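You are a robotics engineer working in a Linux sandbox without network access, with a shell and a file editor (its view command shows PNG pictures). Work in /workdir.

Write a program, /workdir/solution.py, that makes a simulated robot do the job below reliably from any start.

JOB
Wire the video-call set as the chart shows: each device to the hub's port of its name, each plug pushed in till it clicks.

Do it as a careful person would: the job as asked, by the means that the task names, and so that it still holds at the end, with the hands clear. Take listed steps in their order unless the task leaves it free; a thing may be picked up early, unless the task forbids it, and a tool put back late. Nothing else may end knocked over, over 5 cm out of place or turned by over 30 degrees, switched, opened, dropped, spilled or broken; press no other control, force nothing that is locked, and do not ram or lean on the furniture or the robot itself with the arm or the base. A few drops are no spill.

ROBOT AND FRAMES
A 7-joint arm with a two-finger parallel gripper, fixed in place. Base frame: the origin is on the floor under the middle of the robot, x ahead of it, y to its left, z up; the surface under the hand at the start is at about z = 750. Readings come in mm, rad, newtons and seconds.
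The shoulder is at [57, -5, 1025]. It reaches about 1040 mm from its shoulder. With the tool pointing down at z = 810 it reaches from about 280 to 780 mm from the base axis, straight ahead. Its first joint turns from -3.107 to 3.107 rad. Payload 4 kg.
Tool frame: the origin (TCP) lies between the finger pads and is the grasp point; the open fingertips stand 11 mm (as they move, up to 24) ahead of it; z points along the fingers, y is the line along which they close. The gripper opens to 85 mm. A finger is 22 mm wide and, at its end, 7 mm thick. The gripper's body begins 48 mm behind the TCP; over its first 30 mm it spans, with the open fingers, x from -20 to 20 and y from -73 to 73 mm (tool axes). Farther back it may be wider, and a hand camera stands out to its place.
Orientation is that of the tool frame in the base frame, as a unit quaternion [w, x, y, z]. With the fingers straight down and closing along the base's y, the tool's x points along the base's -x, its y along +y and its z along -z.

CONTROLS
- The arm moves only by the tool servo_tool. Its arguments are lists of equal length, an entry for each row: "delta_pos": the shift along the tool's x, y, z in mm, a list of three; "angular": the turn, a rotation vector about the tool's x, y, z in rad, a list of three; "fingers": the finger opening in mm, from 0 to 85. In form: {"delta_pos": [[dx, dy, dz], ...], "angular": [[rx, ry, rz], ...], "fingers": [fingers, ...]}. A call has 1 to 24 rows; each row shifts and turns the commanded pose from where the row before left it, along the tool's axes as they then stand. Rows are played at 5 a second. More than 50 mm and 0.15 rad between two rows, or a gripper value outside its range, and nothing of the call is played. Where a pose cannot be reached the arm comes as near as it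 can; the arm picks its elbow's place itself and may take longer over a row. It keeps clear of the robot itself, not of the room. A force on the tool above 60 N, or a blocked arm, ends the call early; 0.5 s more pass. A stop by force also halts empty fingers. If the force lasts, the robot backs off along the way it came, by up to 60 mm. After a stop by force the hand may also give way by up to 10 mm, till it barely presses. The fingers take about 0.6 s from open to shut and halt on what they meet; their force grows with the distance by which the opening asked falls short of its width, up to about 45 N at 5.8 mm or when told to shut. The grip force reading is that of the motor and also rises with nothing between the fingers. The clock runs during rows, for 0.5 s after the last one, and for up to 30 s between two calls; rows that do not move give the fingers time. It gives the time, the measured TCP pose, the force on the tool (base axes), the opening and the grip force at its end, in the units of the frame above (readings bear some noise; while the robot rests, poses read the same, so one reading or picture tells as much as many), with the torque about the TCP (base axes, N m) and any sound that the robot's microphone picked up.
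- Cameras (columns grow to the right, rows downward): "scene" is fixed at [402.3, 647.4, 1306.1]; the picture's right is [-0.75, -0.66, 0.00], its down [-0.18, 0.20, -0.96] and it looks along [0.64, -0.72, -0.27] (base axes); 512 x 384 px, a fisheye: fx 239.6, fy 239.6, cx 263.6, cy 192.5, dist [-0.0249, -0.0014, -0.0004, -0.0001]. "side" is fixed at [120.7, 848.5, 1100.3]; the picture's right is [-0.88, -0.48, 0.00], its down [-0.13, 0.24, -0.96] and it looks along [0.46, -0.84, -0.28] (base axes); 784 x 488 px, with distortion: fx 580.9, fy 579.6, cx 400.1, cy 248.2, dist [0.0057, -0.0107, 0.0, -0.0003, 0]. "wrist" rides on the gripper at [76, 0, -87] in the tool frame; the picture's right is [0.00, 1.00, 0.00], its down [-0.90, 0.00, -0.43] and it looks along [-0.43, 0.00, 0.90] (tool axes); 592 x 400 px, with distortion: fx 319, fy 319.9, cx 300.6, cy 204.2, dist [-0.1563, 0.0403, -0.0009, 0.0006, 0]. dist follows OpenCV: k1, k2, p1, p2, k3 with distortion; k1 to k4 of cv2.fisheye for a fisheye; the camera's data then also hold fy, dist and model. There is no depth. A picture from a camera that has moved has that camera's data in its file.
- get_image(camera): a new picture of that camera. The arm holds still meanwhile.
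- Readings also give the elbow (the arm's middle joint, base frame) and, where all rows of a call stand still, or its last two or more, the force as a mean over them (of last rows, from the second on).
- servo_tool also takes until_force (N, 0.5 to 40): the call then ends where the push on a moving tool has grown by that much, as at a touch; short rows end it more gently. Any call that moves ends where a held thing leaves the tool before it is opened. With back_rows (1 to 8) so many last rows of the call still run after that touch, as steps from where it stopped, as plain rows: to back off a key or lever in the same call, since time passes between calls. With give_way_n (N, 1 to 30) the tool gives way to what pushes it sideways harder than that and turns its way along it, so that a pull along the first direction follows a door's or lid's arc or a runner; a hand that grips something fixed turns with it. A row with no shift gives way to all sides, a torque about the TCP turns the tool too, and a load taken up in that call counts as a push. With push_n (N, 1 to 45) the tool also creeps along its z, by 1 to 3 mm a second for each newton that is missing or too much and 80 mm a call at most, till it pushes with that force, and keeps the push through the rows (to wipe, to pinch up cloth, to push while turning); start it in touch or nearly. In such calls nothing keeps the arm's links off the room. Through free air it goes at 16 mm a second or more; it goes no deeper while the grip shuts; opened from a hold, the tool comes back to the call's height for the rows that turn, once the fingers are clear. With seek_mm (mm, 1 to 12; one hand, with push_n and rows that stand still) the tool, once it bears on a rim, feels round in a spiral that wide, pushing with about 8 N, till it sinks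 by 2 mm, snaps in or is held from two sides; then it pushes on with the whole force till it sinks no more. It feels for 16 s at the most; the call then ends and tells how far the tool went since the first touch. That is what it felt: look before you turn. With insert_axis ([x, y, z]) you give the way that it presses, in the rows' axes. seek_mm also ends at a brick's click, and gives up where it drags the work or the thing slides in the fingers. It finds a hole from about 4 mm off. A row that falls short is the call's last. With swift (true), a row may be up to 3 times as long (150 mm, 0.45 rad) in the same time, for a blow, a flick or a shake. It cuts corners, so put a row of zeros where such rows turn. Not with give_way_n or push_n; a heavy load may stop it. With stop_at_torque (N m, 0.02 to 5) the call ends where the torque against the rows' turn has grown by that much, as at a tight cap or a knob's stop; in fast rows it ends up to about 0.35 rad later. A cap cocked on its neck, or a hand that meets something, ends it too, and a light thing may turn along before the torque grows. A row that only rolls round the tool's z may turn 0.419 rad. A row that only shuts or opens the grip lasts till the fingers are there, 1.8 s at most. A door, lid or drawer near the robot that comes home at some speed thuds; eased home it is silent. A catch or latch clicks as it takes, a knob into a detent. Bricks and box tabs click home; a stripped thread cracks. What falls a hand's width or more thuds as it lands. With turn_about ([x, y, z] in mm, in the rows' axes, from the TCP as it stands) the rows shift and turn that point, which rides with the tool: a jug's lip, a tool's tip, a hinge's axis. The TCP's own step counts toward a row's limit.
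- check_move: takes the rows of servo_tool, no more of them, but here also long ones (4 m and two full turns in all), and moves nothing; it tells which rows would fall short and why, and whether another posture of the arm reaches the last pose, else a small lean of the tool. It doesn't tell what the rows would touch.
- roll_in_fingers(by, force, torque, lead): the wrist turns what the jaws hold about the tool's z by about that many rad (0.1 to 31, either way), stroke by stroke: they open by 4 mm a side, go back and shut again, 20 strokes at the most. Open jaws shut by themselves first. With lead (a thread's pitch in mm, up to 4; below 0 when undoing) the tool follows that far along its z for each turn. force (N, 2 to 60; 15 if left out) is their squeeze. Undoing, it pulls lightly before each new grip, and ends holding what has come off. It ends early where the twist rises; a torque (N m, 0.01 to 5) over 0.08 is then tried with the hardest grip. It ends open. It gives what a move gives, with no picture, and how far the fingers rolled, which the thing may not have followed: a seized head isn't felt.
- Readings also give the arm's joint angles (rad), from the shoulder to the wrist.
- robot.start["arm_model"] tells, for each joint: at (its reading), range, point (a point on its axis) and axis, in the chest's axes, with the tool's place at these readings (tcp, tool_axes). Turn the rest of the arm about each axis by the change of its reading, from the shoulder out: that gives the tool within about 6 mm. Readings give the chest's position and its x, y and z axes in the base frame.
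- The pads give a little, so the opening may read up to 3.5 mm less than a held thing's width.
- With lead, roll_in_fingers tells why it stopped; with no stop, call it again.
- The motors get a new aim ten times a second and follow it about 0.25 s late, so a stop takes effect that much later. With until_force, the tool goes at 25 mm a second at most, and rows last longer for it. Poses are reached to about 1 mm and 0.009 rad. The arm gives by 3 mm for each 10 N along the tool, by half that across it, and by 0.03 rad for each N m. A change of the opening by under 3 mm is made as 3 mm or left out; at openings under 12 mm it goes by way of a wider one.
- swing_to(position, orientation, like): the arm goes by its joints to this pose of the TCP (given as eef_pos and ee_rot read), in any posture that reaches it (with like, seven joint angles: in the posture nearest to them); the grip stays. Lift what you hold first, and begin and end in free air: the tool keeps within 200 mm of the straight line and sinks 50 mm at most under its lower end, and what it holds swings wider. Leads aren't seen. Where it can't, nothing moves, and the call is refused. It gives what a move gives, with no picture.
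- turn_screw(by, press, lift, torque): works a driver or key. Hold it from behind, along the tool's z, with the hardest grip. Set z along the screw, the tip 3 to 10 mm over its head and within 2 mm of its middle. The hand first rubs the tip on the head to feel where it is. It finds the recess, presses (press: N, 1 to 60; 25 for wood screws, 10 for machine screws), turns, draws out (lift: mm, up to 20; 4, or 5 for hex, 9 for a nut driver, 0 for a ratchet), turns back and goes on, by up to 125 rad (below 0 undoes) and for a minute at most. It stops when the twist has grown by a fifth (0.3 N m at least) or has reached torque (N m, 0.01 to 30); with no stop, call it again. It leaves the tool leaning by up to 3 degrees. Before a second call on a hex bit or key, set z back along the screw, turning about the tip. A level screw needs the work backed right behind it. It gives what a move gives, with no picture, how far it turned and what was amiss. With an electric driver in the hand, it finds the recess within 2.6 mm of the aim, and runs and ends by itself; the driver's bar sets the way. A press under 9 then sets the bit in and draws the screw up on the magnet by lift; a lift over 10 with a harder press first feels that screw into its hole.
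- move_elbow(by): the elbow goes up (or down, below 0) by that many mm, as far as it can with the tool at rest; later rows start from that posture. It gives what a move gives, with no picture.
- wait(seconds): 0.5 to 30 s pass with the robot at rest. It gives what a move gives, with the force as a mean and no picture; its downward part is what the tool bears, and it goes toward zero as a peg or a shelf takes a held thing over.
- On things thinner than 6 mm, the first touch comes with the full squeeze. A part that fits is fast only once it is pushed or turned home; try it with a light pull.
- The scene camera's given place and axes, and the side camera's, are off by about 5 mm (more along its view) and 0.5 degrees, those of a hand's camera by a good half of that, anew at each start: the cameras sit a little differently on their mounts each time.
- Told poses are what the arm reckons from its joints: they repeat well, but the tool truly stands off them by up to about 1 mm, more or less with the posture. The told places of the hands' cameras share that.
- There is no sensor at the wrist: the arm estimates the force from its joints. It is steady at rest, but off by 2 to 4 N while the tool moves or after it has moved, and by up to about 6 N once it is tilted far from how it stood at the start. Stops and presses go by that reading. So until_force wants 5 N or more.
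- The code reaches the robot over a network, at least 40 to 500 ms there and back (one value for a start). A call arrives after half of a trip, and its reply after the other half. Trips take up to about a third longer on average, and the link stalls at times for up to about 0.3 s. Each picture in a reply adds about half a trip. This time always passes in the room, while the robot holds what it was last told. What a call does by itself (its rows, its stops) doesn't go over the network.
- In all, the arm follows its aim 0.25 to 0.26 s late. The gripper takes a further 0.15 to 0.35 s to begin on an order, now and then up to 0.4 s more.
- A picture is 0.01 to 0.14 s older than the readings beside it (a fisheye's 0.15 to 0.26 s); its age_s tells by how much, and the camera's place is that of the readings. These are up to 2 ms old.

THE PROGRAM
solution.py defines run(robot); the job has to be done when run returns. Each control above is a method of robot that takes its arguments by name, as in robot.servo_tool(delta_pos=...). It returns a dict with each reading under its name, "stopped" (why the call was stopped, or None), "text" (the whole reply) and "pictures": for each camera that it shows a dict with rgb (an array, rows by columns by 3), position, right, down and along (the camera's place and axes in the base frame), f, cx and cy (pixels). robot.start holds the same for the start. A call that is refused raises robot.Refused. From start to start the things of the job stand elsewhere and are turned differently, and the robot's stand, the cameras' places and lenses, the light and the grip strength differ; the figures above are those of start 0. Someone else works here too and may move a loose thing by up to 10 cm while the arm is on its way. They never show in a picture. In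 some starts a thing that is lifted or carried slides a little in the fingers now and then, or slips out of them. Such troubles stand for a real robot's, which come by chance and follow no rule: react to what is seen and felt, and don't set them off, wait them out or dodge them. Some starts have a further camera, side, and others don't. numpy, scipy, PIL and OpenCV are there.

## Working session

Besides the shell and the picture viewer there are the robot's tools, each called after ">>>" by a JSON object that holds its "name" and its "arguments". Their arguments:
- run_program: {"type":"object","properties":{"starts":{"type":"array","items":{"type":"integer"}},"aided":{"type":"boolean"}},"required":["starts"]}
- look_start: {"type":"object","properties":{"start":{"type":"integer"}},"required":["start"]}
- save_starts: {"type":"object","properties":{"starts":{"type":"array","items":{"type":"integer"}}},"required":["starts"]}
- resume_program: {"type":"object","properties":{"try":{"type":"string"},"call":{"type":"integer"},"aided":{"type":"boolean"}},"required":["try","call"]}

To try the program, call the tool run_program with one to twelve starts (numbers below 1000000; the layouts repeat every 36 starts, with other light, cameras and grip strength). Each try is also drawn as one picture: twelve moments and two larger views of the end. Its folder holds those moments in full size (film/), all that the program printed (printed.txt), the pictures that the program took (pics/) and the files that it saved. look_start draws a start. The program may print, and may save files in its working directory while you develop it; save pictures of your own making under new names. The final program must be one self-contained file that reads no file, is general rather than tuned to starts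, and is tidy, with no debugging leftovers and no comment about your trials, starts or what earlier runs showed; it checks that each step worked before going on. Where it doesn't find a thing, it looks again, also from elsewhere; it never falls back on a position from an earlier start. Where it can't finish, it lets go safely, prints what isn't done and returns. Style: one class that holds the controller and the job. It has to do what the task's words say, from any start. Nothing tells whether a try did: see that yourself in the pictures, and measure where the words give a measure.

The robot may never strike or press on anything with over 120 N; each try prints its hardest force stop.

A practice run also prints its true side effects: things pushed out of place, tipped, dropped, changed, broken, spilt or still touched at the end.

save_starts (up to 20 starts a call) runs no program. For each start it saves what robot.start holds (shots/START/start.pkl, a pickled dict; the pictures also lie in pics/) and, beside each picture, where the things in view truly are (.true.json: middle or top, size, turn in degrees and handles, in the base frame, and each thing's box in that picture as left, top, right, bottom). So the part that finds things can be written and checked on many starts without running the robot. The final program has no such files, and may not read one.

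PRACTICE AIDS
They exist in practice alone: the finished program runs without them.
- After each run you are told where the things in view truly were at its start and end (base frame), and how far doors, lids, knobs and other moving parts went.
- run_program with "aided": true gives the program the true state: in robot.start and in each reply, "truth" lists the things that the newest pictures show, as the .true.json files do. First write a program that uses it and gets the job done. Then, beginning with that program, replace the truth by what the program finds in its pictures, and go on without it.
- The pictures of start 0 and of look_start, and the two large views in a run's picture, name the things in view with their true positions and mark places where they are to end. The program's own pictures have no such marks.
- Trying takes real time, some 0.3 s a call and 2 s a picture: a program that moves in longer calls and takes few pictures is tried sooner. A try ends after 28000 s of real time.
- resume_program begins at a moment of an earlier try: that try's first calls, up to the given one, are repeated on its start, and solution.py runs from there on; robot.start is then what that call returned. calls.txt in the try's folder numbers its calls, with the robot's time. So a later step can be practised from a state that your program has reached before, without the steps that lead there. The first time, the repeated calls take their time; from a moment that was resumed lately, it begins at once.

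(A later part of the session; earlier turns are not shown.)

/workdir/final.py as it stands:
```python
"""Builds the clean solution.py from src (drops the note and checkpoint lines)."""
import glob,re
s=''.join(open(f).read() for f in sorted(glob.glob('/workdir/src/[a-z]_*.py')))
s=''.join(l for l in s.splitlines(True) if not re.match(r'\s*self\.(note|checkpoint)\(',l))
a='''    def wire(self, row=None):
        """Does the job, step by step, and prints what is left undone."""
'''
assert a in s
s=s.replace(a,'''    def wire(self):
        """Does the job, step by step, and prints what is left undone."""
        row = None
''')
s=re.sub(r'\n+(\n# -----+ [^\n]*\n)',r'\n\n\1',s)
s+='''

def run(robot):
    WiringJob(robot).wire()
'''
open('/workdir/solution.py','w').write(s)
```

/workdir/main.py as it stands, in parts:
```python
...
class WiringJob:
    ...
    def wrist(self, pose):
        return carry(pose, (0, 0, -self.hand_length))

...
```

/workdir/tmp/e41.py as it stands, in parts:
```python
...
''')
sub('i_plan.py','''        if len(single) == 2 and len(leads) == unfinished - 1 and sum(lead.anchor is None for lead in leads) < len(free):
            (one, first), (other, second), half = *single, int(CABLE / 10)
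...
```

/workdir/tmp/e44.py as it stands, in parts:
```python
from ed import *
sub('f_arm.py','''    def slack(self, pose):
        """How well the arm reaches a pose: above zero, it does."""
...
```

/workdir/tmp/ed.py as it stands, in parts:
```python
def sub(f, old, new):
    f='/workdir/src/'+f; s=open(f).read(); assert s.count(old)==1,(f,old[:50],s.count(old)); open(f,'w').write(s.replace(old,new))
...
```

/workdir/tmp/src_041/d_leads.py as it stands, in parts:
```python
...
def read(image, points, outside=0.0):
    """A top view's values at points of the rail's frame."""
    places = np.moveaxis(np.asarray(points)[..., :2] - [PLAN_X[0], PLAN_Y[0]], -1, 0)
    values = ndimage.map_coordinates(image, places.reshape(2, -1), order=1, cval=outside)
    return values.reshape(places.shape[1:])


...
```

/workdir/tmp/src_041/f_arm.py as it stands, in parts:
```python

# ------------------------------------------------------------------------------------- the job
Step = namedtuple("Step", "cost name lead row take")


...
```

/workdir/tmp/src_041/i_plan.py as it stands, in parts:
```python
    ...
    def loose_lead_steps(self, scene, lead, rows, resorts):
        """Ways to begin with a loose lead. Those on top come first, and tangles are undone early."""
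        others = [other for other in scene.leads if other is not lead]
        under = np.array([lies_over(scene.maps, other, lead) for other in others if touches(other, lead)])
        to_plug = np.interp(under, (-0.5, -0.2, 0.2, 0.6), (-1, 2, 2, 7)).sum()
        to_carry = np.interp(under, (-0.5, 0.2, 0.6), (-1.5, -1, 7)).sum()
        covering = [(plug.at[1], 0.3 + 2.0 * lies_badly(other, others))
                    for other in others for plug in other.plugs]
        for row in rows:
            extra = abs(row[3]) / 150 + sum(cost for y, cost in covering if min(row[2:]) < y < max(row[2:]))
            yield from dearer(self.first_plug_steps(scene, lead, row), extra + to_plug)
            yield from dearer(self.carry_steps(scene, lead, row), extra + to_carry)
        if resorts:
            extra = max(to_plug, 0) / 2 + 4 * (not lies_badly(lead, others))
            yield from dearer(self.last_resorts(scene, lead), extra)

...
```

>>> {"name": "run_program", "arguments": {"starts": [20010,21019,22028,23037,24046,25055,26028,27037,28046,29055,30064,31073]}}

```text
start 20010: the program ran to its end; ended at 929 s after 483 calls; force stops 0; side effects: none; picture: runs/041_start20010/film.png
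truly, at the start (base frame, mm): red lead middle [541.0, -18.0, 755.0]; red plug middle [634.0, 15.0, 757.0], turned -88.0 degrees; red plug middle [647.0, -43.0, 757.0], turned -89.0 degrees; blue lead middle [541.0, 45.0, 754.0]; blue plug middle [614.0, 115.0, 756.0], turned -61.0 degrees; blue plug middle [643.0, 67.0, 756.0], turned -62.0 degrees; yellow lead middle [564.0, 481.0, 752.0]; yellow plug middle [665.0, 470.0, 755.0], turned -112.0 degrees; yellow plug middle [644.0, 418.0, 755.0], turned -112.0 degrees; green lead middle [547.0, -345.0, 752.0]; green plug middle [636.0, -295.0, 755.0], turned -77.0 degrees; green plug middle [649.0, -350.0, 755.0], turned -77.0 degrees; blue lead middle [548.0, -85.0, 753.0]; blue plug middle [644.0, -121.0, 756.0], turned -125.0 degrees; blue plug middle [612.0, -167.0, 756.0], turned -125.0 degrees; white lead middle [538.0, 327.0, 753.0]
truly, at the end (base frame, mm): red lead middle [614.0, 278.0, 776.0]; red plug middle [698.0, 160.0, 786.0], turned 89.0 degrees; red plug middle [699.0, 395.0, 786.0], turned 90.0 degrees; blue lead middle [609.0, 215.0, 766.0]; blue plug middle [699.0, 314.0, 786.0], turned -89.0 degrees; blue plug middle [698.0, 116.0, 786.0], turned -91.0 degrees; yellow lead middle [603.0, 153.0, 768.0]; yellow plug middle [696.0, 234.0, 786.0], turned -88.0 degrees; yellow plug middle [696.0, 72.0, 786.0], turned -92.0 degrees; green lead middle [604.0, -53.0, 767.0]; green plug middle [696.0, 27.0, 786.0], turned -89.0 degrees; green plug middle [696.0, -135.0, 786.0], turned -92.0 degrees; blue lead middle [609.0, -116.0, 766.0]; blue plug middle [698.0, -17.0, 786.0], turned -90.0 degrees; blue plug middle [698.0, -215.0, 786.0], turned -91.0 degrees; white lead middle [614.0, -179.0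, 773.0]
Looking again, since there is no good way to go on from this view.
Looking again, since there is no good way to go on from this view.
All six leads are wired.
home 12 rounds 24 setbacks 2

start 21019: the program ran to its end; ended at 859 s after 436 calls; force stops 0; side effects: none; picture: runs/041_start21019/film.png
truly, at the start (base frame, mm): red lead middle [421.0, -20.0, 753.0]; red plug middle [521.0, 1.0, 756.0], turned -93.0 degrees; red plug middle [520.0, -56.0, 756.0], turned -96.0 degrees; blue lead middle [402.0, 52.0, 754.0]; blue plug middle [487.0, 114.0, 756.0], turned -66.0 degrees; blue plug middle [505.0, 59.0, 756.0], turned -73.0 degrees; yellow lead middle [331.0, 341.0, 747.0]; yellow plug middle [418.0, 393.0, 756.0], turned -75.0 degrees; yellow plug middle [432.0, 339.0, 755.0], turned -75.0 degrees; green lead middle [464.0, -360.0, 752.0]; green plug middle [555.0, -317.0, 755.0], turned -81.0 degrees; green plug middle [564.0, -372.0, 755.0], turned -81.0 degrees; blue lead middle [395.0, -161.0, 752.0]; blue plug middle [497.0, -151.0, 756.0], turned -100.0 degrees; blue plug middle [488.0, -206.0, 756.0], turned -100.0 degrees; white lead middle [406.0, 269.0, 752.0]
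truly, at the end (base frame, mm): red lead middle [514.0, 277.0, 772.0]; red plug middle [598.0, 395.0, 786.0], turned -90.0 degrees; red plug middle [599.0, 160.0, 786.0], turned -91.0 degrees; blue lead middle [509.0, 215.0, 766.0]; blue plug middle [598.0, 314.0, 786.0], turned -88.0 degrees; blue plug middle [598.0, 116.0, 786.0], turned -92.0 degrees; yellow lead middle [504.0, 153.0, 767.0]; yellow plug middle [596.0, 234.0, 786.0], turned -88.0 degrees; yellow plug middle [596.0, 72.0, 786.0], turned -91.0 degrees; green lead middle [504.0, -54.0, 767.0]; green plug middle [596.0, 27.0, 786.0], turned -89.0 degrees; green plug middle [596.0, -135.0, 786.0], turned -91.0 degrees; blue lead middle [509.0, -116.0, 766.0]; blue plug middle [598.0, -17.0, 786.0], turned -90.0 degrees; blue plug middle [598.0, -215.0, 786.0], turned -91.0 degrees; white lead middle [515.0, -180.0, 771.0]
All six leads are wired.
home 12 rounds 20 setbacks 0

start 22028: the program ran to its end; ended at 991 s after 467 calls; force stops 0; side effects: none; picture: runs/041_start22028/film.png
truly, at the start (base frame, mm): red lead middle [448.0, 169.0, 753.0]; red plug middle [555.0, 162.0, 756.0], turned -115.0 degrees; red plug middle [532.0, 111.0, 756.0], turned -115.0 degrees; blue lead middle [410.0, 268.0, 754.0]; blue plug middle [513.0, 264.0, 757.0], turned -108.0 degrees; blue plug middle [495.0, 210.0, 756.0], turned -108.0 degrees; yellow lead middle [368.0, 540.0, 752.0]; yellow plug middle [470.0, 545.0, 755.0], turned -103.0 degrees; yellow plug middle [457.0, 491.0, 755.0], turned -103.0 degrees; green lead middle [456.0, -211.0, 752.0]; green plug middle [527.0, -139.0, 755.0], turned -61.0 degrees; green plug middle [555.0, -188.0, 755.0], turned -61.0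 degrees; blue lead middle [392.0, -6.0, 752.0]; blue plug middle [495.0, 1.0, 756.0], turned -102.0 degrees; blue plug middle [484.0, -54.0, 756.0], turned -102.0 degrees; white lead middle [469.0, 320.0, 753.0]
truly, at the end (base frame, mm): red lead middle [514.0, 426.0, 772.0]; red plug middle [599.0, 545.0, 786.0], turned -90.0 degrees; red plug middle [599.0, 310.0, 786.0], turned -91.0 degrees; blue lead middle [509.0, 365.0, 766.0]; blue plug middle [598.0, 465.0, 786.0], turned -89.0 degrees; blue plug middle [598.0, 266.0, 786.0], turned -91.0 degrees; yellow lead middle [504.0, 303.0, 767.0]; yellow plug middle [596.0, 384.0, 786.0], turned -88.0 degrees; yellow plug middle [596.0, 222.0, 786.0], turned -91.0 degrees; green lead middle [504.0, 96.0, 767.0]; green plug middle [596.0, 177.0, 786.0], turned -88.0 degrees; green plug middle [596.0, 16.0, 786.0], turned -92.0 degrees; blue lead middle [508.0, 35.0, 766.0]; blue plug middle [598.0, 134.0, 786.0], turned -90.0 degrees; blue plug middle [597.0, -64.0, 786.0], turned -92.0 degrees; white lead middle [515.0, -27.0, 772.0]
Looking again, since there is no good way to go on from this view.
All six leads are wired.
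home 12 rounds 23 setbacks 1

start 23037: the program ran to its end; ended at 916 s after 431 calls; force stops 0; side effects: none; picture: runs/041_start23037/film.png
truly, at the start (base frame, mm): red lead middle [481.0, -12.0, 753.0]; red plug middle [567.0, 46.0, 756.0], turned -72.0 degrees; red plug middle [584.0, -8.0, 756.0], turned -72.0 degrees; blue lead middle [499.0, 151.0, 753.0]; blue plug middle [597.0, 183.0, 756.0], turned -88.0 degrees; blue plug middle [599.0, 127.0, 756.0], turned -88.0 degrees; yellow lead middle [516.0, 503.0, 752.0]; yellow plug middle [616.0, 485.0, 755.0], turned -117.0 degrees; yellow plug middle [590.0, 435.0, 755.0], turned -117.0 degrees; green lead middle [469.0, -333.0, 752.0]; green plug middle [538.0, -260.0, 755.0], turned -60.0 degrees; green plug middle [567.0, -308.0, 755.0], turned -60.0 degrees; blue lead middle [512.0, -54.0, 754.0]; blue plug middle [607.0, -96.0, 756.0], turned -130.0 degrees; blue plug middle [571.0, -139.0, 756.0], turned -128.0 degrees; white lead middle [434.0, 310.0, 752.0]
truly, at the end (base frame, mm): red lead middle [565.0, 328.0, 772.0]; red plug middle [649.0, 445.0, 786.0], turned -90.0 degrees; red plug middle [649.0, 210.0, 786.0], turned -90.0 degrees; blue lead middle [559.0, 265.0, 766.0]; blue plug middle [649.0, 364.0, 786.0], turned -89.0 degrees; blue plug middle [649.0, 166.0, 786.0], turned -90.0 degrees; yellow lead middle [554.0, 203.0, 767.0]; yellow plug middle [646.0, 284.0, 786.0], turned -89.0 degrees; yellow plug middle [646.0, 122.0, 786.0], turned -91.0 degrees; green lead middle [554.0, -4.0, 768.0]; green plug middle [646.0, 77.0, 786.0], turned -89.0 degrees; green plug middle [646.0, -85.0, 786.0], turned -91.0 degrees; blue lead middle [559.0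, -66.0, 766.0]; blue plug middle [648.0, 33.0, 786.0], turned -89.0 degrees; blue plug middle [648.0, -165.0, 786.0], turned -91.0 degrees; white lead middle [565.0, -127.0, 770.0]
All six leads are wired.
home 12 rounds 20 setbacks 0

start 24046: the program ran to its end; ended at 916 s after 451 calls; force stops 0; side effects: none; picture: runs/041_start24046/film.png
truly, at the start (base frame, mm): red lead middle [450.0, 119.0, 753.0]; red plug middle [553.0, 126.0, 756.0], turned -102.0 degrees; red plug middle [542.0, 72.0, 756.0], turned -102.0 degrees; blue lead middle [456.0, 266.0, 753.0]; blue plug middle [559.0, 273.0, 756.0], turned -102.0 degrees; blue plug middle [547.0, 218.0, 756.0], turned -102.0 degrees; yellow lead middle [451.0, 554.0, 752.0]; yellow plug middle [543.0, 596.0, 755.0], turned -81.0 degrees; yellow plug middle [552.0, 541.0, 755.0], turned -81.0 degrees; green lead middle [461.0, -45.0, 752.0]; green plug middle [561.0, -43.0, 755.0], turned -105.0 degrees; green plug middle [549.0, -97.0, 755.0], turned -105.0 degrees; blue lead middle [372.0, -41.0, 753.0]; blue plug middle [439.0, 34.0, 756.0], turned -58.0 degrees; blue plug middle [471.0, -7.0, 760.0], turned -57.0 degrees; white lead middle [399.0, 429.0, 753.0]
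truly, at the end (base frame, mm): red lead middle [514.0, 429.0, 772.0]; red plug middle [598.0, 545.0, 786.0], turned -90.0 degrees; red plug middle [599.0, 311.0, 786.0], turned -91.0 degrees; blue lead middle [509.0, 366.0, 766.0]; blue plug middle [598.0, 465.0, 786.0], turned -89.0 degrees; blue plug middle [598.0, 267.0, 786.0], turned -92.0 degrees; yellow lead middle [504.0, 302.0, 767.0]; yellow plug middle [596.0, 384.0, 786.0], turned -87.0 degrees; yellow plug middle [596.0, 222.0, 786.0], turned -90.0 degrees; green lead middle [504.0, 97.0, 767.0]; green plug middle [596.0, 178.0, 786.0], turned -89.0 degrees; green plug middle [596.0, 16.0, 787.0], turned -92.0 degrees; blue lead middle [509.0, 36.0, 766.0]; blue plug middle [598.0, 134.0, 786.0], turned -89.0 degrees; blue plug middle [598.0, -64.0, 786.0], turned -92.0 degrees; white lead middle [515.0, -28.0, 772.0]
All six leads are wired.
home 12 rounds 21 setbacks 0

start 25055: the program ran to its end; ended at 889 s after 458 calls; force stops 0; side effects: none; picture: runs/041_start25055/film.png
truly, at the start (base frame, mm): red lead middle [458.0, -24.0, 753.0]; red plug middle [547.0, 35.0, 756.0], turned -71.0 degrees; red plug middle [565.0, -18.0, 756.0], turned -71.0 degrees; blue lead middle [421.0, 94.0, 753.0]; blue plug middle [508.0, 150.0, 756.0], turned -72.0 degrees; blue plug middle [525.0, 97.0, 756.0], turned -72.0 degrees; yellow lead middle [440.0, 489.0, 752.0]; yellow plug middle [535.0, 456.0, 755.0], turned -125.0 degrees; yellow plug middle [503.0, 410.0, 755.0], turned -125.0 degrees; green lead middle [467.0, -144.0, 752.0]; green plug middle [562.0, -177.0, 755.0], turned -125.0 degrees; green plug middle [531.0, -223.0, 755.0], turned -126.0 degrees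; blue lead middle [385.0, -130.0, 753.0]; blue plug middle [472.0, -74.0, 756.0], turned -73.0 degrees; blue plug middle [488.0, -128.0, 758.0], turned -73.0 degrees; white lead middle [374.0, 291.0, 752.0]
truly, at the end (base frame, mm): red lead middle [512.0, 328.0, 777.0]; red plug middle [599.0, 445.0, 786.0], turned -90.0 degrees; red plug middle [599.0, 210.0, 786.0], turned -91.0 degrees; blue lead middle [508.0, -65.0, 768.0]; blue plug middle [598.0, 33.0, 786.0], turned -89.0 degrees; blue plug middle [598.0, -165.0, 786.0], turned -91.0 degrees; yellow lead middle [504.0, 204.0, 766.0]; yellow plug middle [596.0, 285.0, 786.0], turned -89.0 degrees; yellow plug middle [596.0, 123.0, 786.0], turned -92.0 degrees; green lead middle [504.0, -4.0, 767.0]; green plug middle [596.0, 77.0, 786.0], turned -89.0 degrees; green plug middle [596.0, -85.0, 786.0], turned -91.0 degrees; blue lead middle [509.0, 266.0, 766.0]; blue plug middle [599.0, 364.0, 786.0], turned -89.0 degrees; blue plug middle [598.0, 166.0, 786.0], turned -91.0 degrees; white lead middle [515.0, -129.0, 771.0]
All six leads are wired.
home 12 rounds 22 setbacks 0

start 26028: the program ran to its end; ended at 712 s after 410 calls; force stops 0; side effects: none; picture: runs/041_start26028/film.png
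truly, at the start (base frame, mm): red lead middle [506.0, -22.0, 753.0]; red plug middle [588.0, 42.0, 756.0], turned -68.0 degrees; red plug middle [609.0, -10.0, 756.0], turned -68.0 degrees; blue lead middle [508.0, 245.0, 753.0]; blue plug middle [611.0, 232.0, 756.0], turned -113.0 degrees; blue plug middle [589.0, 180.0, 756.0], turned -113.0 degrees; yellow lead middle [454.0, 449.0, 752.0]; yellow plug middle [552.0, 473.0, 755.0], turned -92.0 degrees; yellow plug middle [550.0, 417.0, 755.0], turned -92.0 degrees; green lead middle [495.0, -236.0, 752.0]; green plug middle [597.0, -240.0, 755.0], turned -108.0 degrees; green plug middle [578.0, -293.0, 755.0], turned -109.0 degrees; blue lead middle [485.0, -189.0, 755.0]; blue plug middle [541.0, -108.0, 756.0], turned -54.0 degrees; blue plug middle [582.0, -142.0, 757.0], turned -50.0 degrees; white lead middle [409.0, 308.0, 751.0]
truly, at the end (base frame, mm): red lead middle [565.0, 329.0, 772.0]; red plug middle [649.0, 445.0, 786.0], turned -90.0 degrees; red plug middle [649.0, 210.0, 786.0], turned -92.0 degrees; blue lead middle [559.0, 265.0, 766.0]; blue plug middle [648.0, 364.0, 786.0], turned -89.0 degrees; blue plug middle [649.0, 166.0, 786.0], turned -90.0 degrees; yellow lead middle [554.0, 202.0, 768.0]; yellow plug middle [646.0, 284.0, 786.0], turned -88.0 degrees; yellow plug middle [646.0, 122.0, 787.0], turned -91.0 degrees; green lead middle [554.0, -4.0, 770.0]; green plug middle [646.0, 78.0, 786.0], turned -89.0 degrees; green plug middle [646.0, -85.0, 786.0], turned -90.0 degrees; blue lead middle [558.0, -67.0, 766.0]; blue plug middle [648.0, 33.0, 786.0], turned -88.0 degrees; blue plug middle [648.0, -165.0, 786.0], turned -91.0 degrees; white lead middle [565.0, -127.0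, 771.0]
All six leads are wired.
home 12 rounds 18 setbacks 0

start 27037: the program ran to its end; ended at 986 s after 458 calls; force stops 0; side effects: none; picture: runs/041_start27037/film.png
truly, at the start (base frame, mm): red lead middle [468.0, -1.0, 753.0]; red plug middle [569.0, -5.0, 756.0], turned -109.0 degrees; red plug middle [556.0, -60.0, 756.0], turned -109.0 degrees; blue lead middle [481.0, 100.0, 754.0]; blue plug middle [595.0, 95.0, 756.0], turned -100.0 degrees; blue plug middle [556.0, 45.0, 757.0], turned -107.0 degrees; yellow lead middle [425.0, 327.0, 752.0]; yellow plug middle [507.0, 387.0, 755.0], turned -70.0 degrees; yellow plug middle [526.0, 335.0, 755.0], turned -70.0 degrees; green lead middle [389.0, -314.0, 749.0]; green plug middle [489.0, -298.0, 755.0], turned -97.0 degrees; green plug middle [482.0, -354.0, 755.0], turned -97.0 degrees; blue lead middle [499.0, -136.0, 753.0]; blue plug middle [602.0, -128.0, 756.0], turned -101.0 degrees; blue plug middle [591.0, -183.0, 756.0], turned -101.0 degrees; white lead middle [504.0, 259.0, 753.0]
truly, at the end (base frame, mm): red lead middle [565.0, 228.0, 772.0]; red plug middle [649.0, 345.0, 786.0], turned -89.0 degrees; red plug middle [649.0, 110.0, 786.0], turned -91.0 degrees; blue lead middle [559.0, 164.0, 765.0]; blue plug middle [649.0, 265.0, 786.0], turned -89.0 degrees; blue plug middle [648.0, 66.0, 786.0], turned -91.0 degrees; yellow lead middle [554.0, 104.0, 767.0]; yellow plug middle [647.0, 185.0, 786.0], turned -90.0 degrees; yellow plug middle [646.0, 22.0, 786.0], turned -92.0 degrees; green lead middle [554.0, -103.0, 767.0]; green plug middle [646.0, -23.0, 786.0], turned -89.0 degrees; green plug middle [646.0, -185.0, 786.0], turned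 -92.0 degrees; blue lead middle [559.0, -166.0, 766.0]; blue plug middle [648.0, -67.0, 786.0], turned -89.0 degrees; blue plug middle [648.0, -265.0, 786.0], turned -90.0 degrees; white lead middle [565.0, -230.0, 771.0]
All six leads are wired.
home 12 rounds 22 setbacks 0

start 28046: the program ran to its end; ended at 835 s after 421 calls; force stops 0; side effects: none; picture: runs/041_start28046/film.png
truly, at the start (base frame, mm): red lead middle [483.0, 29.0, 753.0]; red plug middle [587.0, 22.0, 756.0], turned -109.0 degrees; red plug middle [568.0, -31.0, 756.0], turned -109.0 degrees; blue lead middle [487.0, 143.0, 753.0]; blue plug middle [588.0, 121.0, 756.0], turned -118.0 degrees; blue plug middle [562.0, 72.0, 756.0], turned -118.0 degrees; yellow lead middle [508.0, 353.0, 752.0]; yellow plug middle [587.0, 417.0, 755.0], turned -67.0 degrees; yellow plug middle [609.0, 365.0, 755.0], turned -67.0 degrees; green lead middle [490.0, -314.0, 752.0]; green plug middle [584.0, -278.0, 755.0], turned -85.0 degrees; green plug middle [589.0, -333.0, 755.0], turned -85.0 degrees; blue lead middle [430.0, -153.0, 752.0]; blue plug middle [530.0, -130.0, 756.0], turned -93.0 degrees; blue plug middle [528.0, -186.0, 756.0], turned -93.0 degrees; white lead middle [430.0, 274.0, 752.0]
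truly, at the end (base frame, mm): red lead middle [565.0, 278.0, 772.0]; red plug middle [649.0, 395.0, 786.0], turned -90.0 degrees; red plug middle [649.0, 160.0, 786.0], turned -91.0 degrees; blue lead middle [559.0, 215.0, 765.0]; blue plug middle [649.0, 315.0, 786.0], turned -90.0 degrees; blue plug middle [648.0, 116.0, 786.0], turned -90.0 degrees; yellow lead middle [554.0, 152.0, 767.0]; yellow plug middle [646.0, 235.0, 786.0], turned -89.0 degrees; yellow plug middle [646.0, 72.0, 786.0], turned -90.0 degrees; green lead middle [554.0, -54.0, 767.0]; green plug middle [646.0, 27.0, 786.0], turned -89.0 degrees; green plug middle [646.0, -135.0, 786.0], turned -91.0 degrees; blue lead middle [559.0, -116.0, 766.0]; blue plug middle [648.0, -17.0, 786.0], turned -89.0 degrees; blue plug middle [648.0, -215.0, 786.0], turned -91.0 degrees; white lead middle [564.0, -179.0, 772.0]
All six leads are wired.
home 12 rounds 20 setbacks 0

start 29055: the program ran to its end; ended at 998 s after 467 calls; force stops 0; side effects: none; picture: runs/041_start29055/film.png
truly, at the start (base frame, mm): red lead middle [378.0, -45.0, 753.0]; red plug middle [479.0, -66.0, 756.0], turned -117.0 degrees; red plug middle [454.0, -115.0, 756.0], turned -117.0 degrees; blue lead middle [348.0, 53.0, 754.0]; blue plug middle [454.0, 69.0, 756.0], turned -93.0 degrees; blue plug middle [441.0, 13.0, 757.0], turned -98.0 degrees; yellow lead middle [354.0, 350.0, 752.0]; yellow plug middle [455.0, 353.0, 755.0], turned -104.0 degrees; yellow plug middle [441.0, 298.0, 755.0], turned -104.0 degrees; green lead middle [408.0, -292.0, 753.0]; green plug middle [509.0, -300.0, 755.0], turned -111.0 degrees; green plug middle [490.0, -356.0, 755.0], turned -110.0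 degrees; blue lead middle [396.0, -223.0, 754.0]; blue plug middle [483.0, -168.0, 756.0], turned -70.0 degrees; blue plug middle [500.0, -222.0, 756.0], turned -78.0 degrees; white lead middle [385.0, 251.0, 753.0]
truly, at the end (base frame, mm): red lead middle [465.0, 228.0, 772.0]; red plug middle [549.0, 345.0, 786.0], turned -90.0 degrees; red plug middle [548.0, 110.0, 786.0], turned -91.0 degrees; blue lead middle [459.0, 165.0, 766.0]; blue plug middle [549.0, 265.0, 786.0], turned -90.0 degrees; blue plug middle [548.0, 66.0, 786.0], turned -91.0 degrees; yellow lead middle [454.0, 103.0, 767.0]; yellow plug middle [546.0, 184.0, 786.0], turned -88.0 degrees; yellow plug middle [546.0, 22.0, 787.0], turned -91.0 degrees; green lead middle [453.0, -106.0, 767.0]; green plug middle [546.0, -24.0, 786.0], turned -86.0 degrees; green plug middle [546.0, -184.0, 786.0], turned -92.0 degrees; blue lead middle [459.0, -165.0, 767.0]; blue plug middle [548.0, -67.0, 786.0], turned -89.0 degrees; blue plug middle [548.0, -265.0, 786.0], turned -91.0 degrees; white lead middle [464.0, -229.0, 772.0]
All six leads are wired.
home 12 rounds 22 setbacks 0

start 30064: the program ran to its end; ended at 760 s after 415 calls; force stops 0; side effects: none; picture: runs/041_start30064/film.png
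truly, at the start (base frame, mm): red lead middle [374.0, 141.0, 753.0]; red plug middle [478.0, 138.0, 756.0], turned -107.0 degrees; red plug middle [461.0, 85.0, 756.0], turned -107.0 degrees; blue lead middle [394.0, 251.0, 753.0]; blue plug middle [496.0, 241.0, 756.0], turned -112.0 degrees; blue plug middle [476.0, 188.0, 756.0], turned -112.0 degrees; yellow lead middle [396.0, 396.0, 754.0]; yellow plug middle [454.0, 479.0, 755.0], turned -53.0 degrees; yellow plug middle [490.0, 435.0, 755.0], turned -51.0 degrees; green lead middle [367.0, -237.0, 752.0]; green plug middle [442.0, -169.0, 755.0], turned -64.0 degrees; green plug middle [467.0, -220.0, 755.0], turned -64.0 degrees; blue lead middle [413.0, -27.0, 753.0]; blue plug middle [500.0, 28.0, 756.0], turned -74.0 degrees; blue plug middle [516.0, -26.0, 756.0], turned -74.0 degrees; white lead middle [394.0, 378.0, 753.0]
truly, at the end (base frame, mm): red lead middle [464.0, 378.0, 773.0]; red plug middle [549.0, 495.0, 786.0], turned -90.0 degrees; red plug middle [549.0, 260.0, 786.0], turned -91.0 degrees; blue lead middle [459.0, 312.0, 764.0]; blue plug middle [548.0, 414.0, 786.0], turned -88.0 degrees; blue plug middle [548.0, 216.0, 786.0], turned -91.0 degrees; yellow lead middle [453.0, 257.0, 768.0]; yellow plug middle [546.0, 335.0, 786.0], turned -89.0 degrees; yellow plug middle [546.0, 173.0, 786.0], turned -93.0 degrees; green lead middle [454.0, 46.0, 768.0]; green plug middle [546.0, 127.0, 786.0], turned -88.0 degrees; green plug middle [546.0, -34.0, 786.0], turned -92.0 degrees; blue lead middle [459.0, -15.0, 766.0]; blue plug middle [548.0, 84.0, 786.0], turned -90.0 degrees; blue plug middle [548.0, -115.0, 786.0], turned -91.0 degrees; white lead middle [465.0, -77.0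, 776.0]
All six leads are wired.
home 12 rounds 18 setbacks 0

start 31073: the program ran to its end; ended at 920 s after 431 calls; force stops 0; side effects: none; picture: runs/041_start31073/film.png
truly, at the start (base frame, mm): red lead middle [498.0, 215.0, 753.0]; red plug middle [601.0, 202.0, 756.0], turned -114.0 degrees; red plug middle [579.0, 150.0, 756.0], turned -113.0 degrees; blue lead middle [497.0, 258.0, 755.0]; blue plug middle [591.0, 312.0, 756.0], turned -75.0 degrees; blue plug middle [596.0, 252.0, 757.0], turned -75.0 degrees; yellow lead middle [510.0, 587.0, 752.0]; yellow plug middle [611.0, 593.0, 755.0], turned -103.0 degrees; yellow plug middle [598.0, 538.0, 755.0], turned -103.0 degrees; green lead middle [496.0, -128.0, 752.0]; green plug middle [597.0, -138.0, 755.0], turned -110.0 degrees; green plug middle [576.0, -190.0, 755.0], turned -112.0 degrees; blue lead middle [443.0, -47.0, 754.0]; blue plug middle [538.0, 5.0, 756.0], turned -75.0 degrees; blue plug middle [543.0, -53.0, 757.0], turned -75.0 degrees; white lead middle [514.0, 447.0, 753.0]
truly, at the end (base frame, mm): red lead middle [564.0, 428.0, 772.0]; red plug middle [649.0, 545.0, 786.0], turned -90.0 degrees; red plug middle [648.0, 310.0, 786.0], turned -92.0 degrees; blue lead middle [559.0, 365.0, 766.0]; blue plug middle [649.0, 464.0, 786.0], turned -89.0 degrees; blue plug middle [648.0, 266.0, 786.0], turned -91.0 degrees; yellow lead middle [555.0, 304.0, 767.0]; yellow plug middle [646.0, 384.0, 786.0], turned -89.0 degrees; yellow plug middle [646.0, 222.0, 786.0], turned -91.0 degrees; green lead middle [554.0, 97.0, 767.0]; green plug middle [646.0, 178.0, 786.0], turned -89.0 degrees; green plug middle [646.0, 15.0, 786.0], turned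 -92.0 degrees; blue lead middle [559.0, 35.0, 766.0]; blue plug middle [648.0, 134.0, 786.0], turned -90.0 degrees; blue plug middle [648.0, -65.0, 786.0], turned -91.0 degrees; white lead middle [564.0, -27.0, 770.0]
All six leads are wired.
home 12 rounds 20 setbacks 0
```

```bash
cd /workdir && python3 - <<'EOF'
import cv2,glob,json
fs=sorted(glob.glob('runs/041_start25055/pics/*wrist.png'))[:12]
print(fs[:3])
ims=[cv2.imread(f) for f in fs]
import numpy as np
a=cv2.resize(ims[0],None,fx=1.6,fy=1.6,interpolation=cv2.INTER_CUBIC)
cv2.imwrite('tmp/a.png',a)
t=json.load(open(glob.glob('shots/0/pics/*wrist.true.json')[0]))
print(json.dumps(t)[:700])
EOF
```

```text
['runs/041_start25055/pics/000_wrist.png', 'runs/041_start25055/pics/004_wrist.png', 'runs/041_start25055/pics/007_wrist.png']
{"time_s": 0.0, "things": [{"name": "red lead", "centre": [506.0, -22.0, 753.0], "corners": [[479.0, -71.0, 752.0], [586.0, -19.0, 756.0], [565.0, 32.0, 756.0], [454.0, -2.0, 752.0]], "top_z": 756.0, "box": [181, 117, 265, 215]}, {"name": "red plug", "centre": [588.0, 42.0, 756.0], "size": [12.0, 12.0, 54.0], "yaw": -68.0, "tilt": 90, "foot_top_z": [750.0, 762.0], "box": [263, 200, 280, 232]}, {"name": "red plug", "centre": [609.0, -10.0, 756.0], "size": [12.0, 12.0, 54.0], "yaw": -68.0, "tilt": 90, "foot_top_z": [750.0, 762.0], "box": [227, 214, 247, 245]}, {"name": "blue lead", "centre": [508.0, 245.0, 753.0], "corners": [[566.0, 190.0, 756.0], [588.0, 242.0, 756.0], [486.0, 296.0, 752.0],
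```

View /workdir/tmp/a.png

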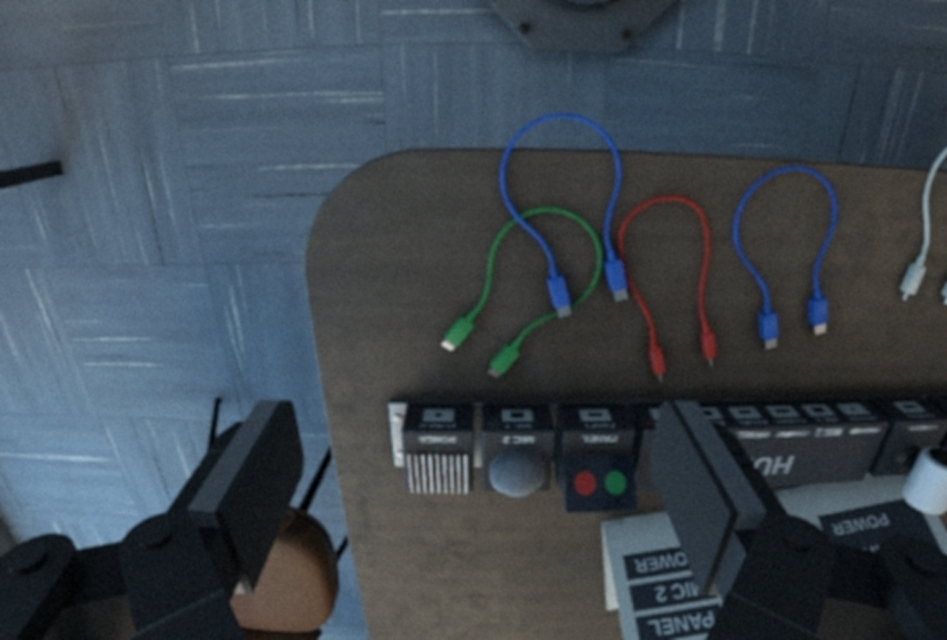

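```bash
cd /workdir && python3 - <<'EOF'
import cv2,glob
import numpy as np
im=cv2.imread('runs/041_start25055/pics/004_wrist.png')
b=cv2.imread('shots/0/pics/000_side.png') if glob.glob('shots/0/pics/000_side.png') else None
print(im.shape, None if b is None else b.shape)
a=cv2.resize(im[:260],None,fx=1.5,fy=1.5,interpolation=cv2.INTER_CUBIC)
if b is not None:
    c=cv2.resize(b[170:400,300:660],(888,567),interpolation=cv2.INTER_CUBIC)[:450]
    a=np.vstack([a,c])
cv2.imwrite('tmp/a.png',a)
EOF
```

```text
(400, 592, 3) (488, 784, 3)
```

View /workdir/tmp/a.png

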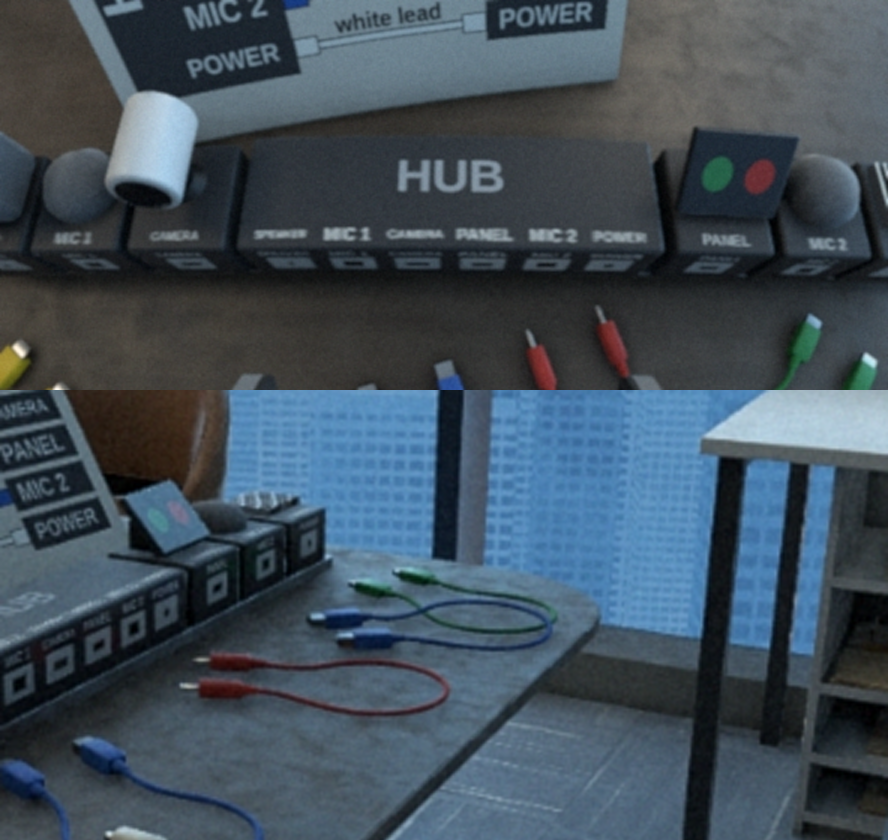

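```bash
cd /workdir && python3 - <<'EOF'
import cv2
b=cv2.imread('shots/0/pics/000_side.png')
cv2.imwrite('tmp/a.png',cv2.resize(b[70:260,170:390],None,fx=3.2,fy=3.2,interpolation=cv2.INTER_CUBIC))
EOF
```

```text
(no output)
```

View /workdir/tmp/a.png

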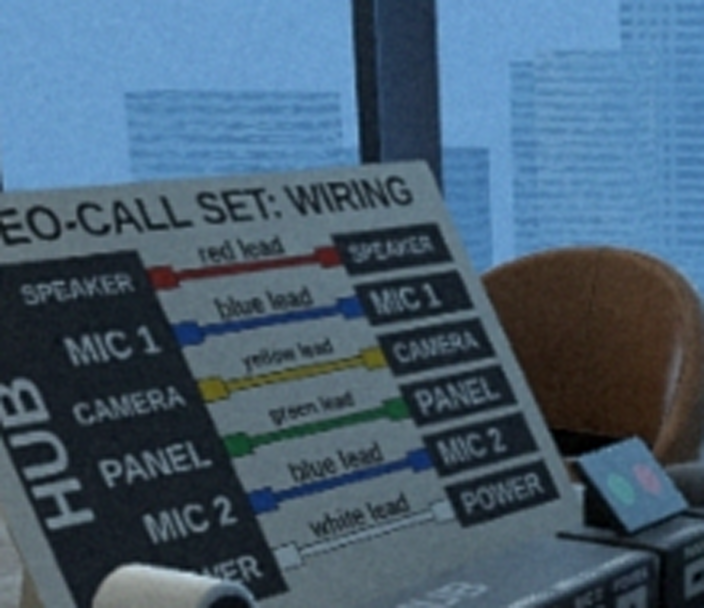

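```bash
cd /workdir/tmp && cat > e47.py <<'EOF'
from ed import *
sub('i_plan.py','''        for row in rows:
            extra = abs(row[3]) / 150 + sum(cost for y, cost in covering if min(row[2:]) < y < max(row[2:]))
''','''        twins = [other.course[:, 1].mean() - lead.course[:, 1].mean()
                 for other in others if other.colour == lead.colour and other.anchor is None]
        for row in rows:
            extra = abs(row[3]) / 150 + sum(cost for y, cost in covering if min(row[2:]) < y < max(row[2:]))
            extra += 6 * any(aside * row[2] > 0 for aside in twins)
''')
sub('i_plan.py','''        """Ways to begin with a loose lead. Those on top come first, and tangles are undone early."""
''','''        """Ways to begin with a loose lead. Those on top come first, and tangles are undone early.

        Of two leads of one colour, each is best wired on the side where it lies."""
''')
sub('f_arm.py','''# ------------------------------------------------------------------------------------- the job
Step = namedtuple("Step", "cost name lead row take")''','''# ------------------------------------------------------------------------------------- the job
# A way to get on: its cost and name, the lead and the chart's row that it serves, and how to take it.
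Step = namedtuple("Step", "cost name lead row take")''')
EOF
python3 e47.py; cd ..; rm -rf tmp/src_042; cp -r src tmp/src_042; python3 final.py; python3 -m py_compile solution.py; cp solution.py tmp/final_042.py; awk 'length>110 {print FNR": "length}' solution.py; grep -n -i -E "note\(|checkpoint|open\(|pickle|traceback|truth|start ?[0-9]|trial" solution.py; grep -n -B3 -A1 "# -----" solution.py | grep -c "" ; tail -42 solution.py
```

```text
371:        trials = best + np.stack(np.meshgrid(shifts, shifts, turns), -1).reshape(-1, 3)
372:        scores = read(image, placed(points, trials[:, :2], trials[:, 2])) @ weights
373:        best = trials[np.argmax(scores)]
59
        self.tried[step.name, step.lead.colour] += 1
        step.take()
        return None if step.row is None or self.home.issuperset(step.row[2:]) else step.row

    def withdraw(self):
        """Puts down what the hand holds and takes the hand up from the table."""
        self.aim = self.tool()
        with suppress(Setback):
            if self.way_back and self.fingers == 0 and self.reading["finger_gap"] > 0.1:
                self.travel(*self.way_back, step=20)
        self.aim, self.way_back = self.tool(), []
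        with suppress(Setback):
            if self.fingers == 0:
                self.grip(min(max(self.reading["finger_gap"] + 10, 16), OPEN))
            self.aim = self.tool()
            self.play([self.aim @ frame((0, 0, -40))], step=25)
        self.rise()

    def wire(self):
        """Does the job, step by step, and prints what is left undone."""
        row = None
        for _ in range(ROUNDS):
            try:
                if not self.calibrated:
                    self.find_rail()
                    self.calibrate()
                elif len(self.home) < len(PORTS):
                    row = self.advance(row)
                else:
                    self.check_plugs(self.home - self.checked)
                    break
            except (Setback, ValueError, LookupError, cv2.error) as trouble:
                print(f"Looking again, since {trouble}.")
                self.withdraw()
                row = None
        self.withdraw()
        left = [name for name, _, *ports in CHART if not self.checked.issuperset(ports)]
        print(f"Not done or not checked: {', '.join(left)}." if left else "All six leads are wired.")


def run(robot):
    WiringJob(robot).wire()
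```

```bash
cd /workdir && sed -i 's/\btrials\b/guesses/g' src/d_leads.py && python3 final.py && python3 -m py_compile solution.py && cp solution.py tmp/final_042.py && python3 - <<'EOF'
L=open('/workdir/solution.py').read().split('\n')
for i,l in enumerate(L):
    if '# -----' in l or l.startswith(('class ','def run')):
        n=0
        while L[i-1-n]=='' : n+=1
        print(i+1,n,len(l),l.strip()[-40:])
print(max(map(len,L)),len(L))
EOF
python3 -c "
for s in [40031,41007,42030,43008,44023,45006,46030,47008,48023,49007,50020,51040]: print(s,s%36,end='; ')"
```

```text
110 2 95 ------------------------------- geometry
222 2 96 ------------------------ seeing the rail
281 2 96 ----------------------- seeing the leads
615 2 97 ----------------- seeing a plug close by
678 2 95 -------------------------------- the job
687 2 25 class Setback(Exception):
691 2 16 class WiringJob:
724 1 95 --------------------------------- motion
899 1 95 ------------------------------- the rail
956 2 97 ---------------------------- plugging in
1212 1 98 -------------------------- moving a lead
1288 1 99 ------------------------------- planning
1612 2 15 def run(robot):
110 1614
40031 35; 41007 3; 42030 18; 43008 24; 44023 31; 45006 6; 46030 22; 47008 28; 48023 35; 49007 11; 50020 16; 51040 28; 
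```

```bash
cd /workdir && python3 - <<'EOF'
s=open('final.py').read()
s=s.replace("s+='''","""s=re.sub(r'\\n+(\\n    # -----+ )',r'\\n\\1',s)
s=re.sub(r'(?m)^( *# )-----+( [^\\n]*)$',lambda m:m[1]+'-'*(108-len(m[1])-len(m[2]))+m[2],s)
s=re.sub(r'\\n{4,}','\\n\\n\\n',s)
s+='''""")
open('final.py','w').write(s)
EOF
python3 final.py && python3 -m py_compile solution.py && cp solution.py tmp/final_042.py && grep -n -B2 "# -----" solution.py | grep -v "^--" | awk '{print substr($0,1,40)"..."substr($0,length($0)-18)}' | sed -n 14,24p; grep -n -P "^\s+$" solution.py | head; md5sum solution.py
```

```text
677-...677-
678:# ----------------------------------...----------- the job
722-        self.spent = []  # the place...omething since then
723-...723-
724:    # ------------------------------...------------ motion
897-        return shifted(pose, np.asar...ray(target) - seen)
898-...898-
899:    # ------------------------------...---------- the rail
953-        self.calibrated = True...f.calibrated = True
954-...954-
955:    # ------------------------------...------- plugging in
c349eb3ac68b1f33d9dda077b3cf5bda  solution.py
```

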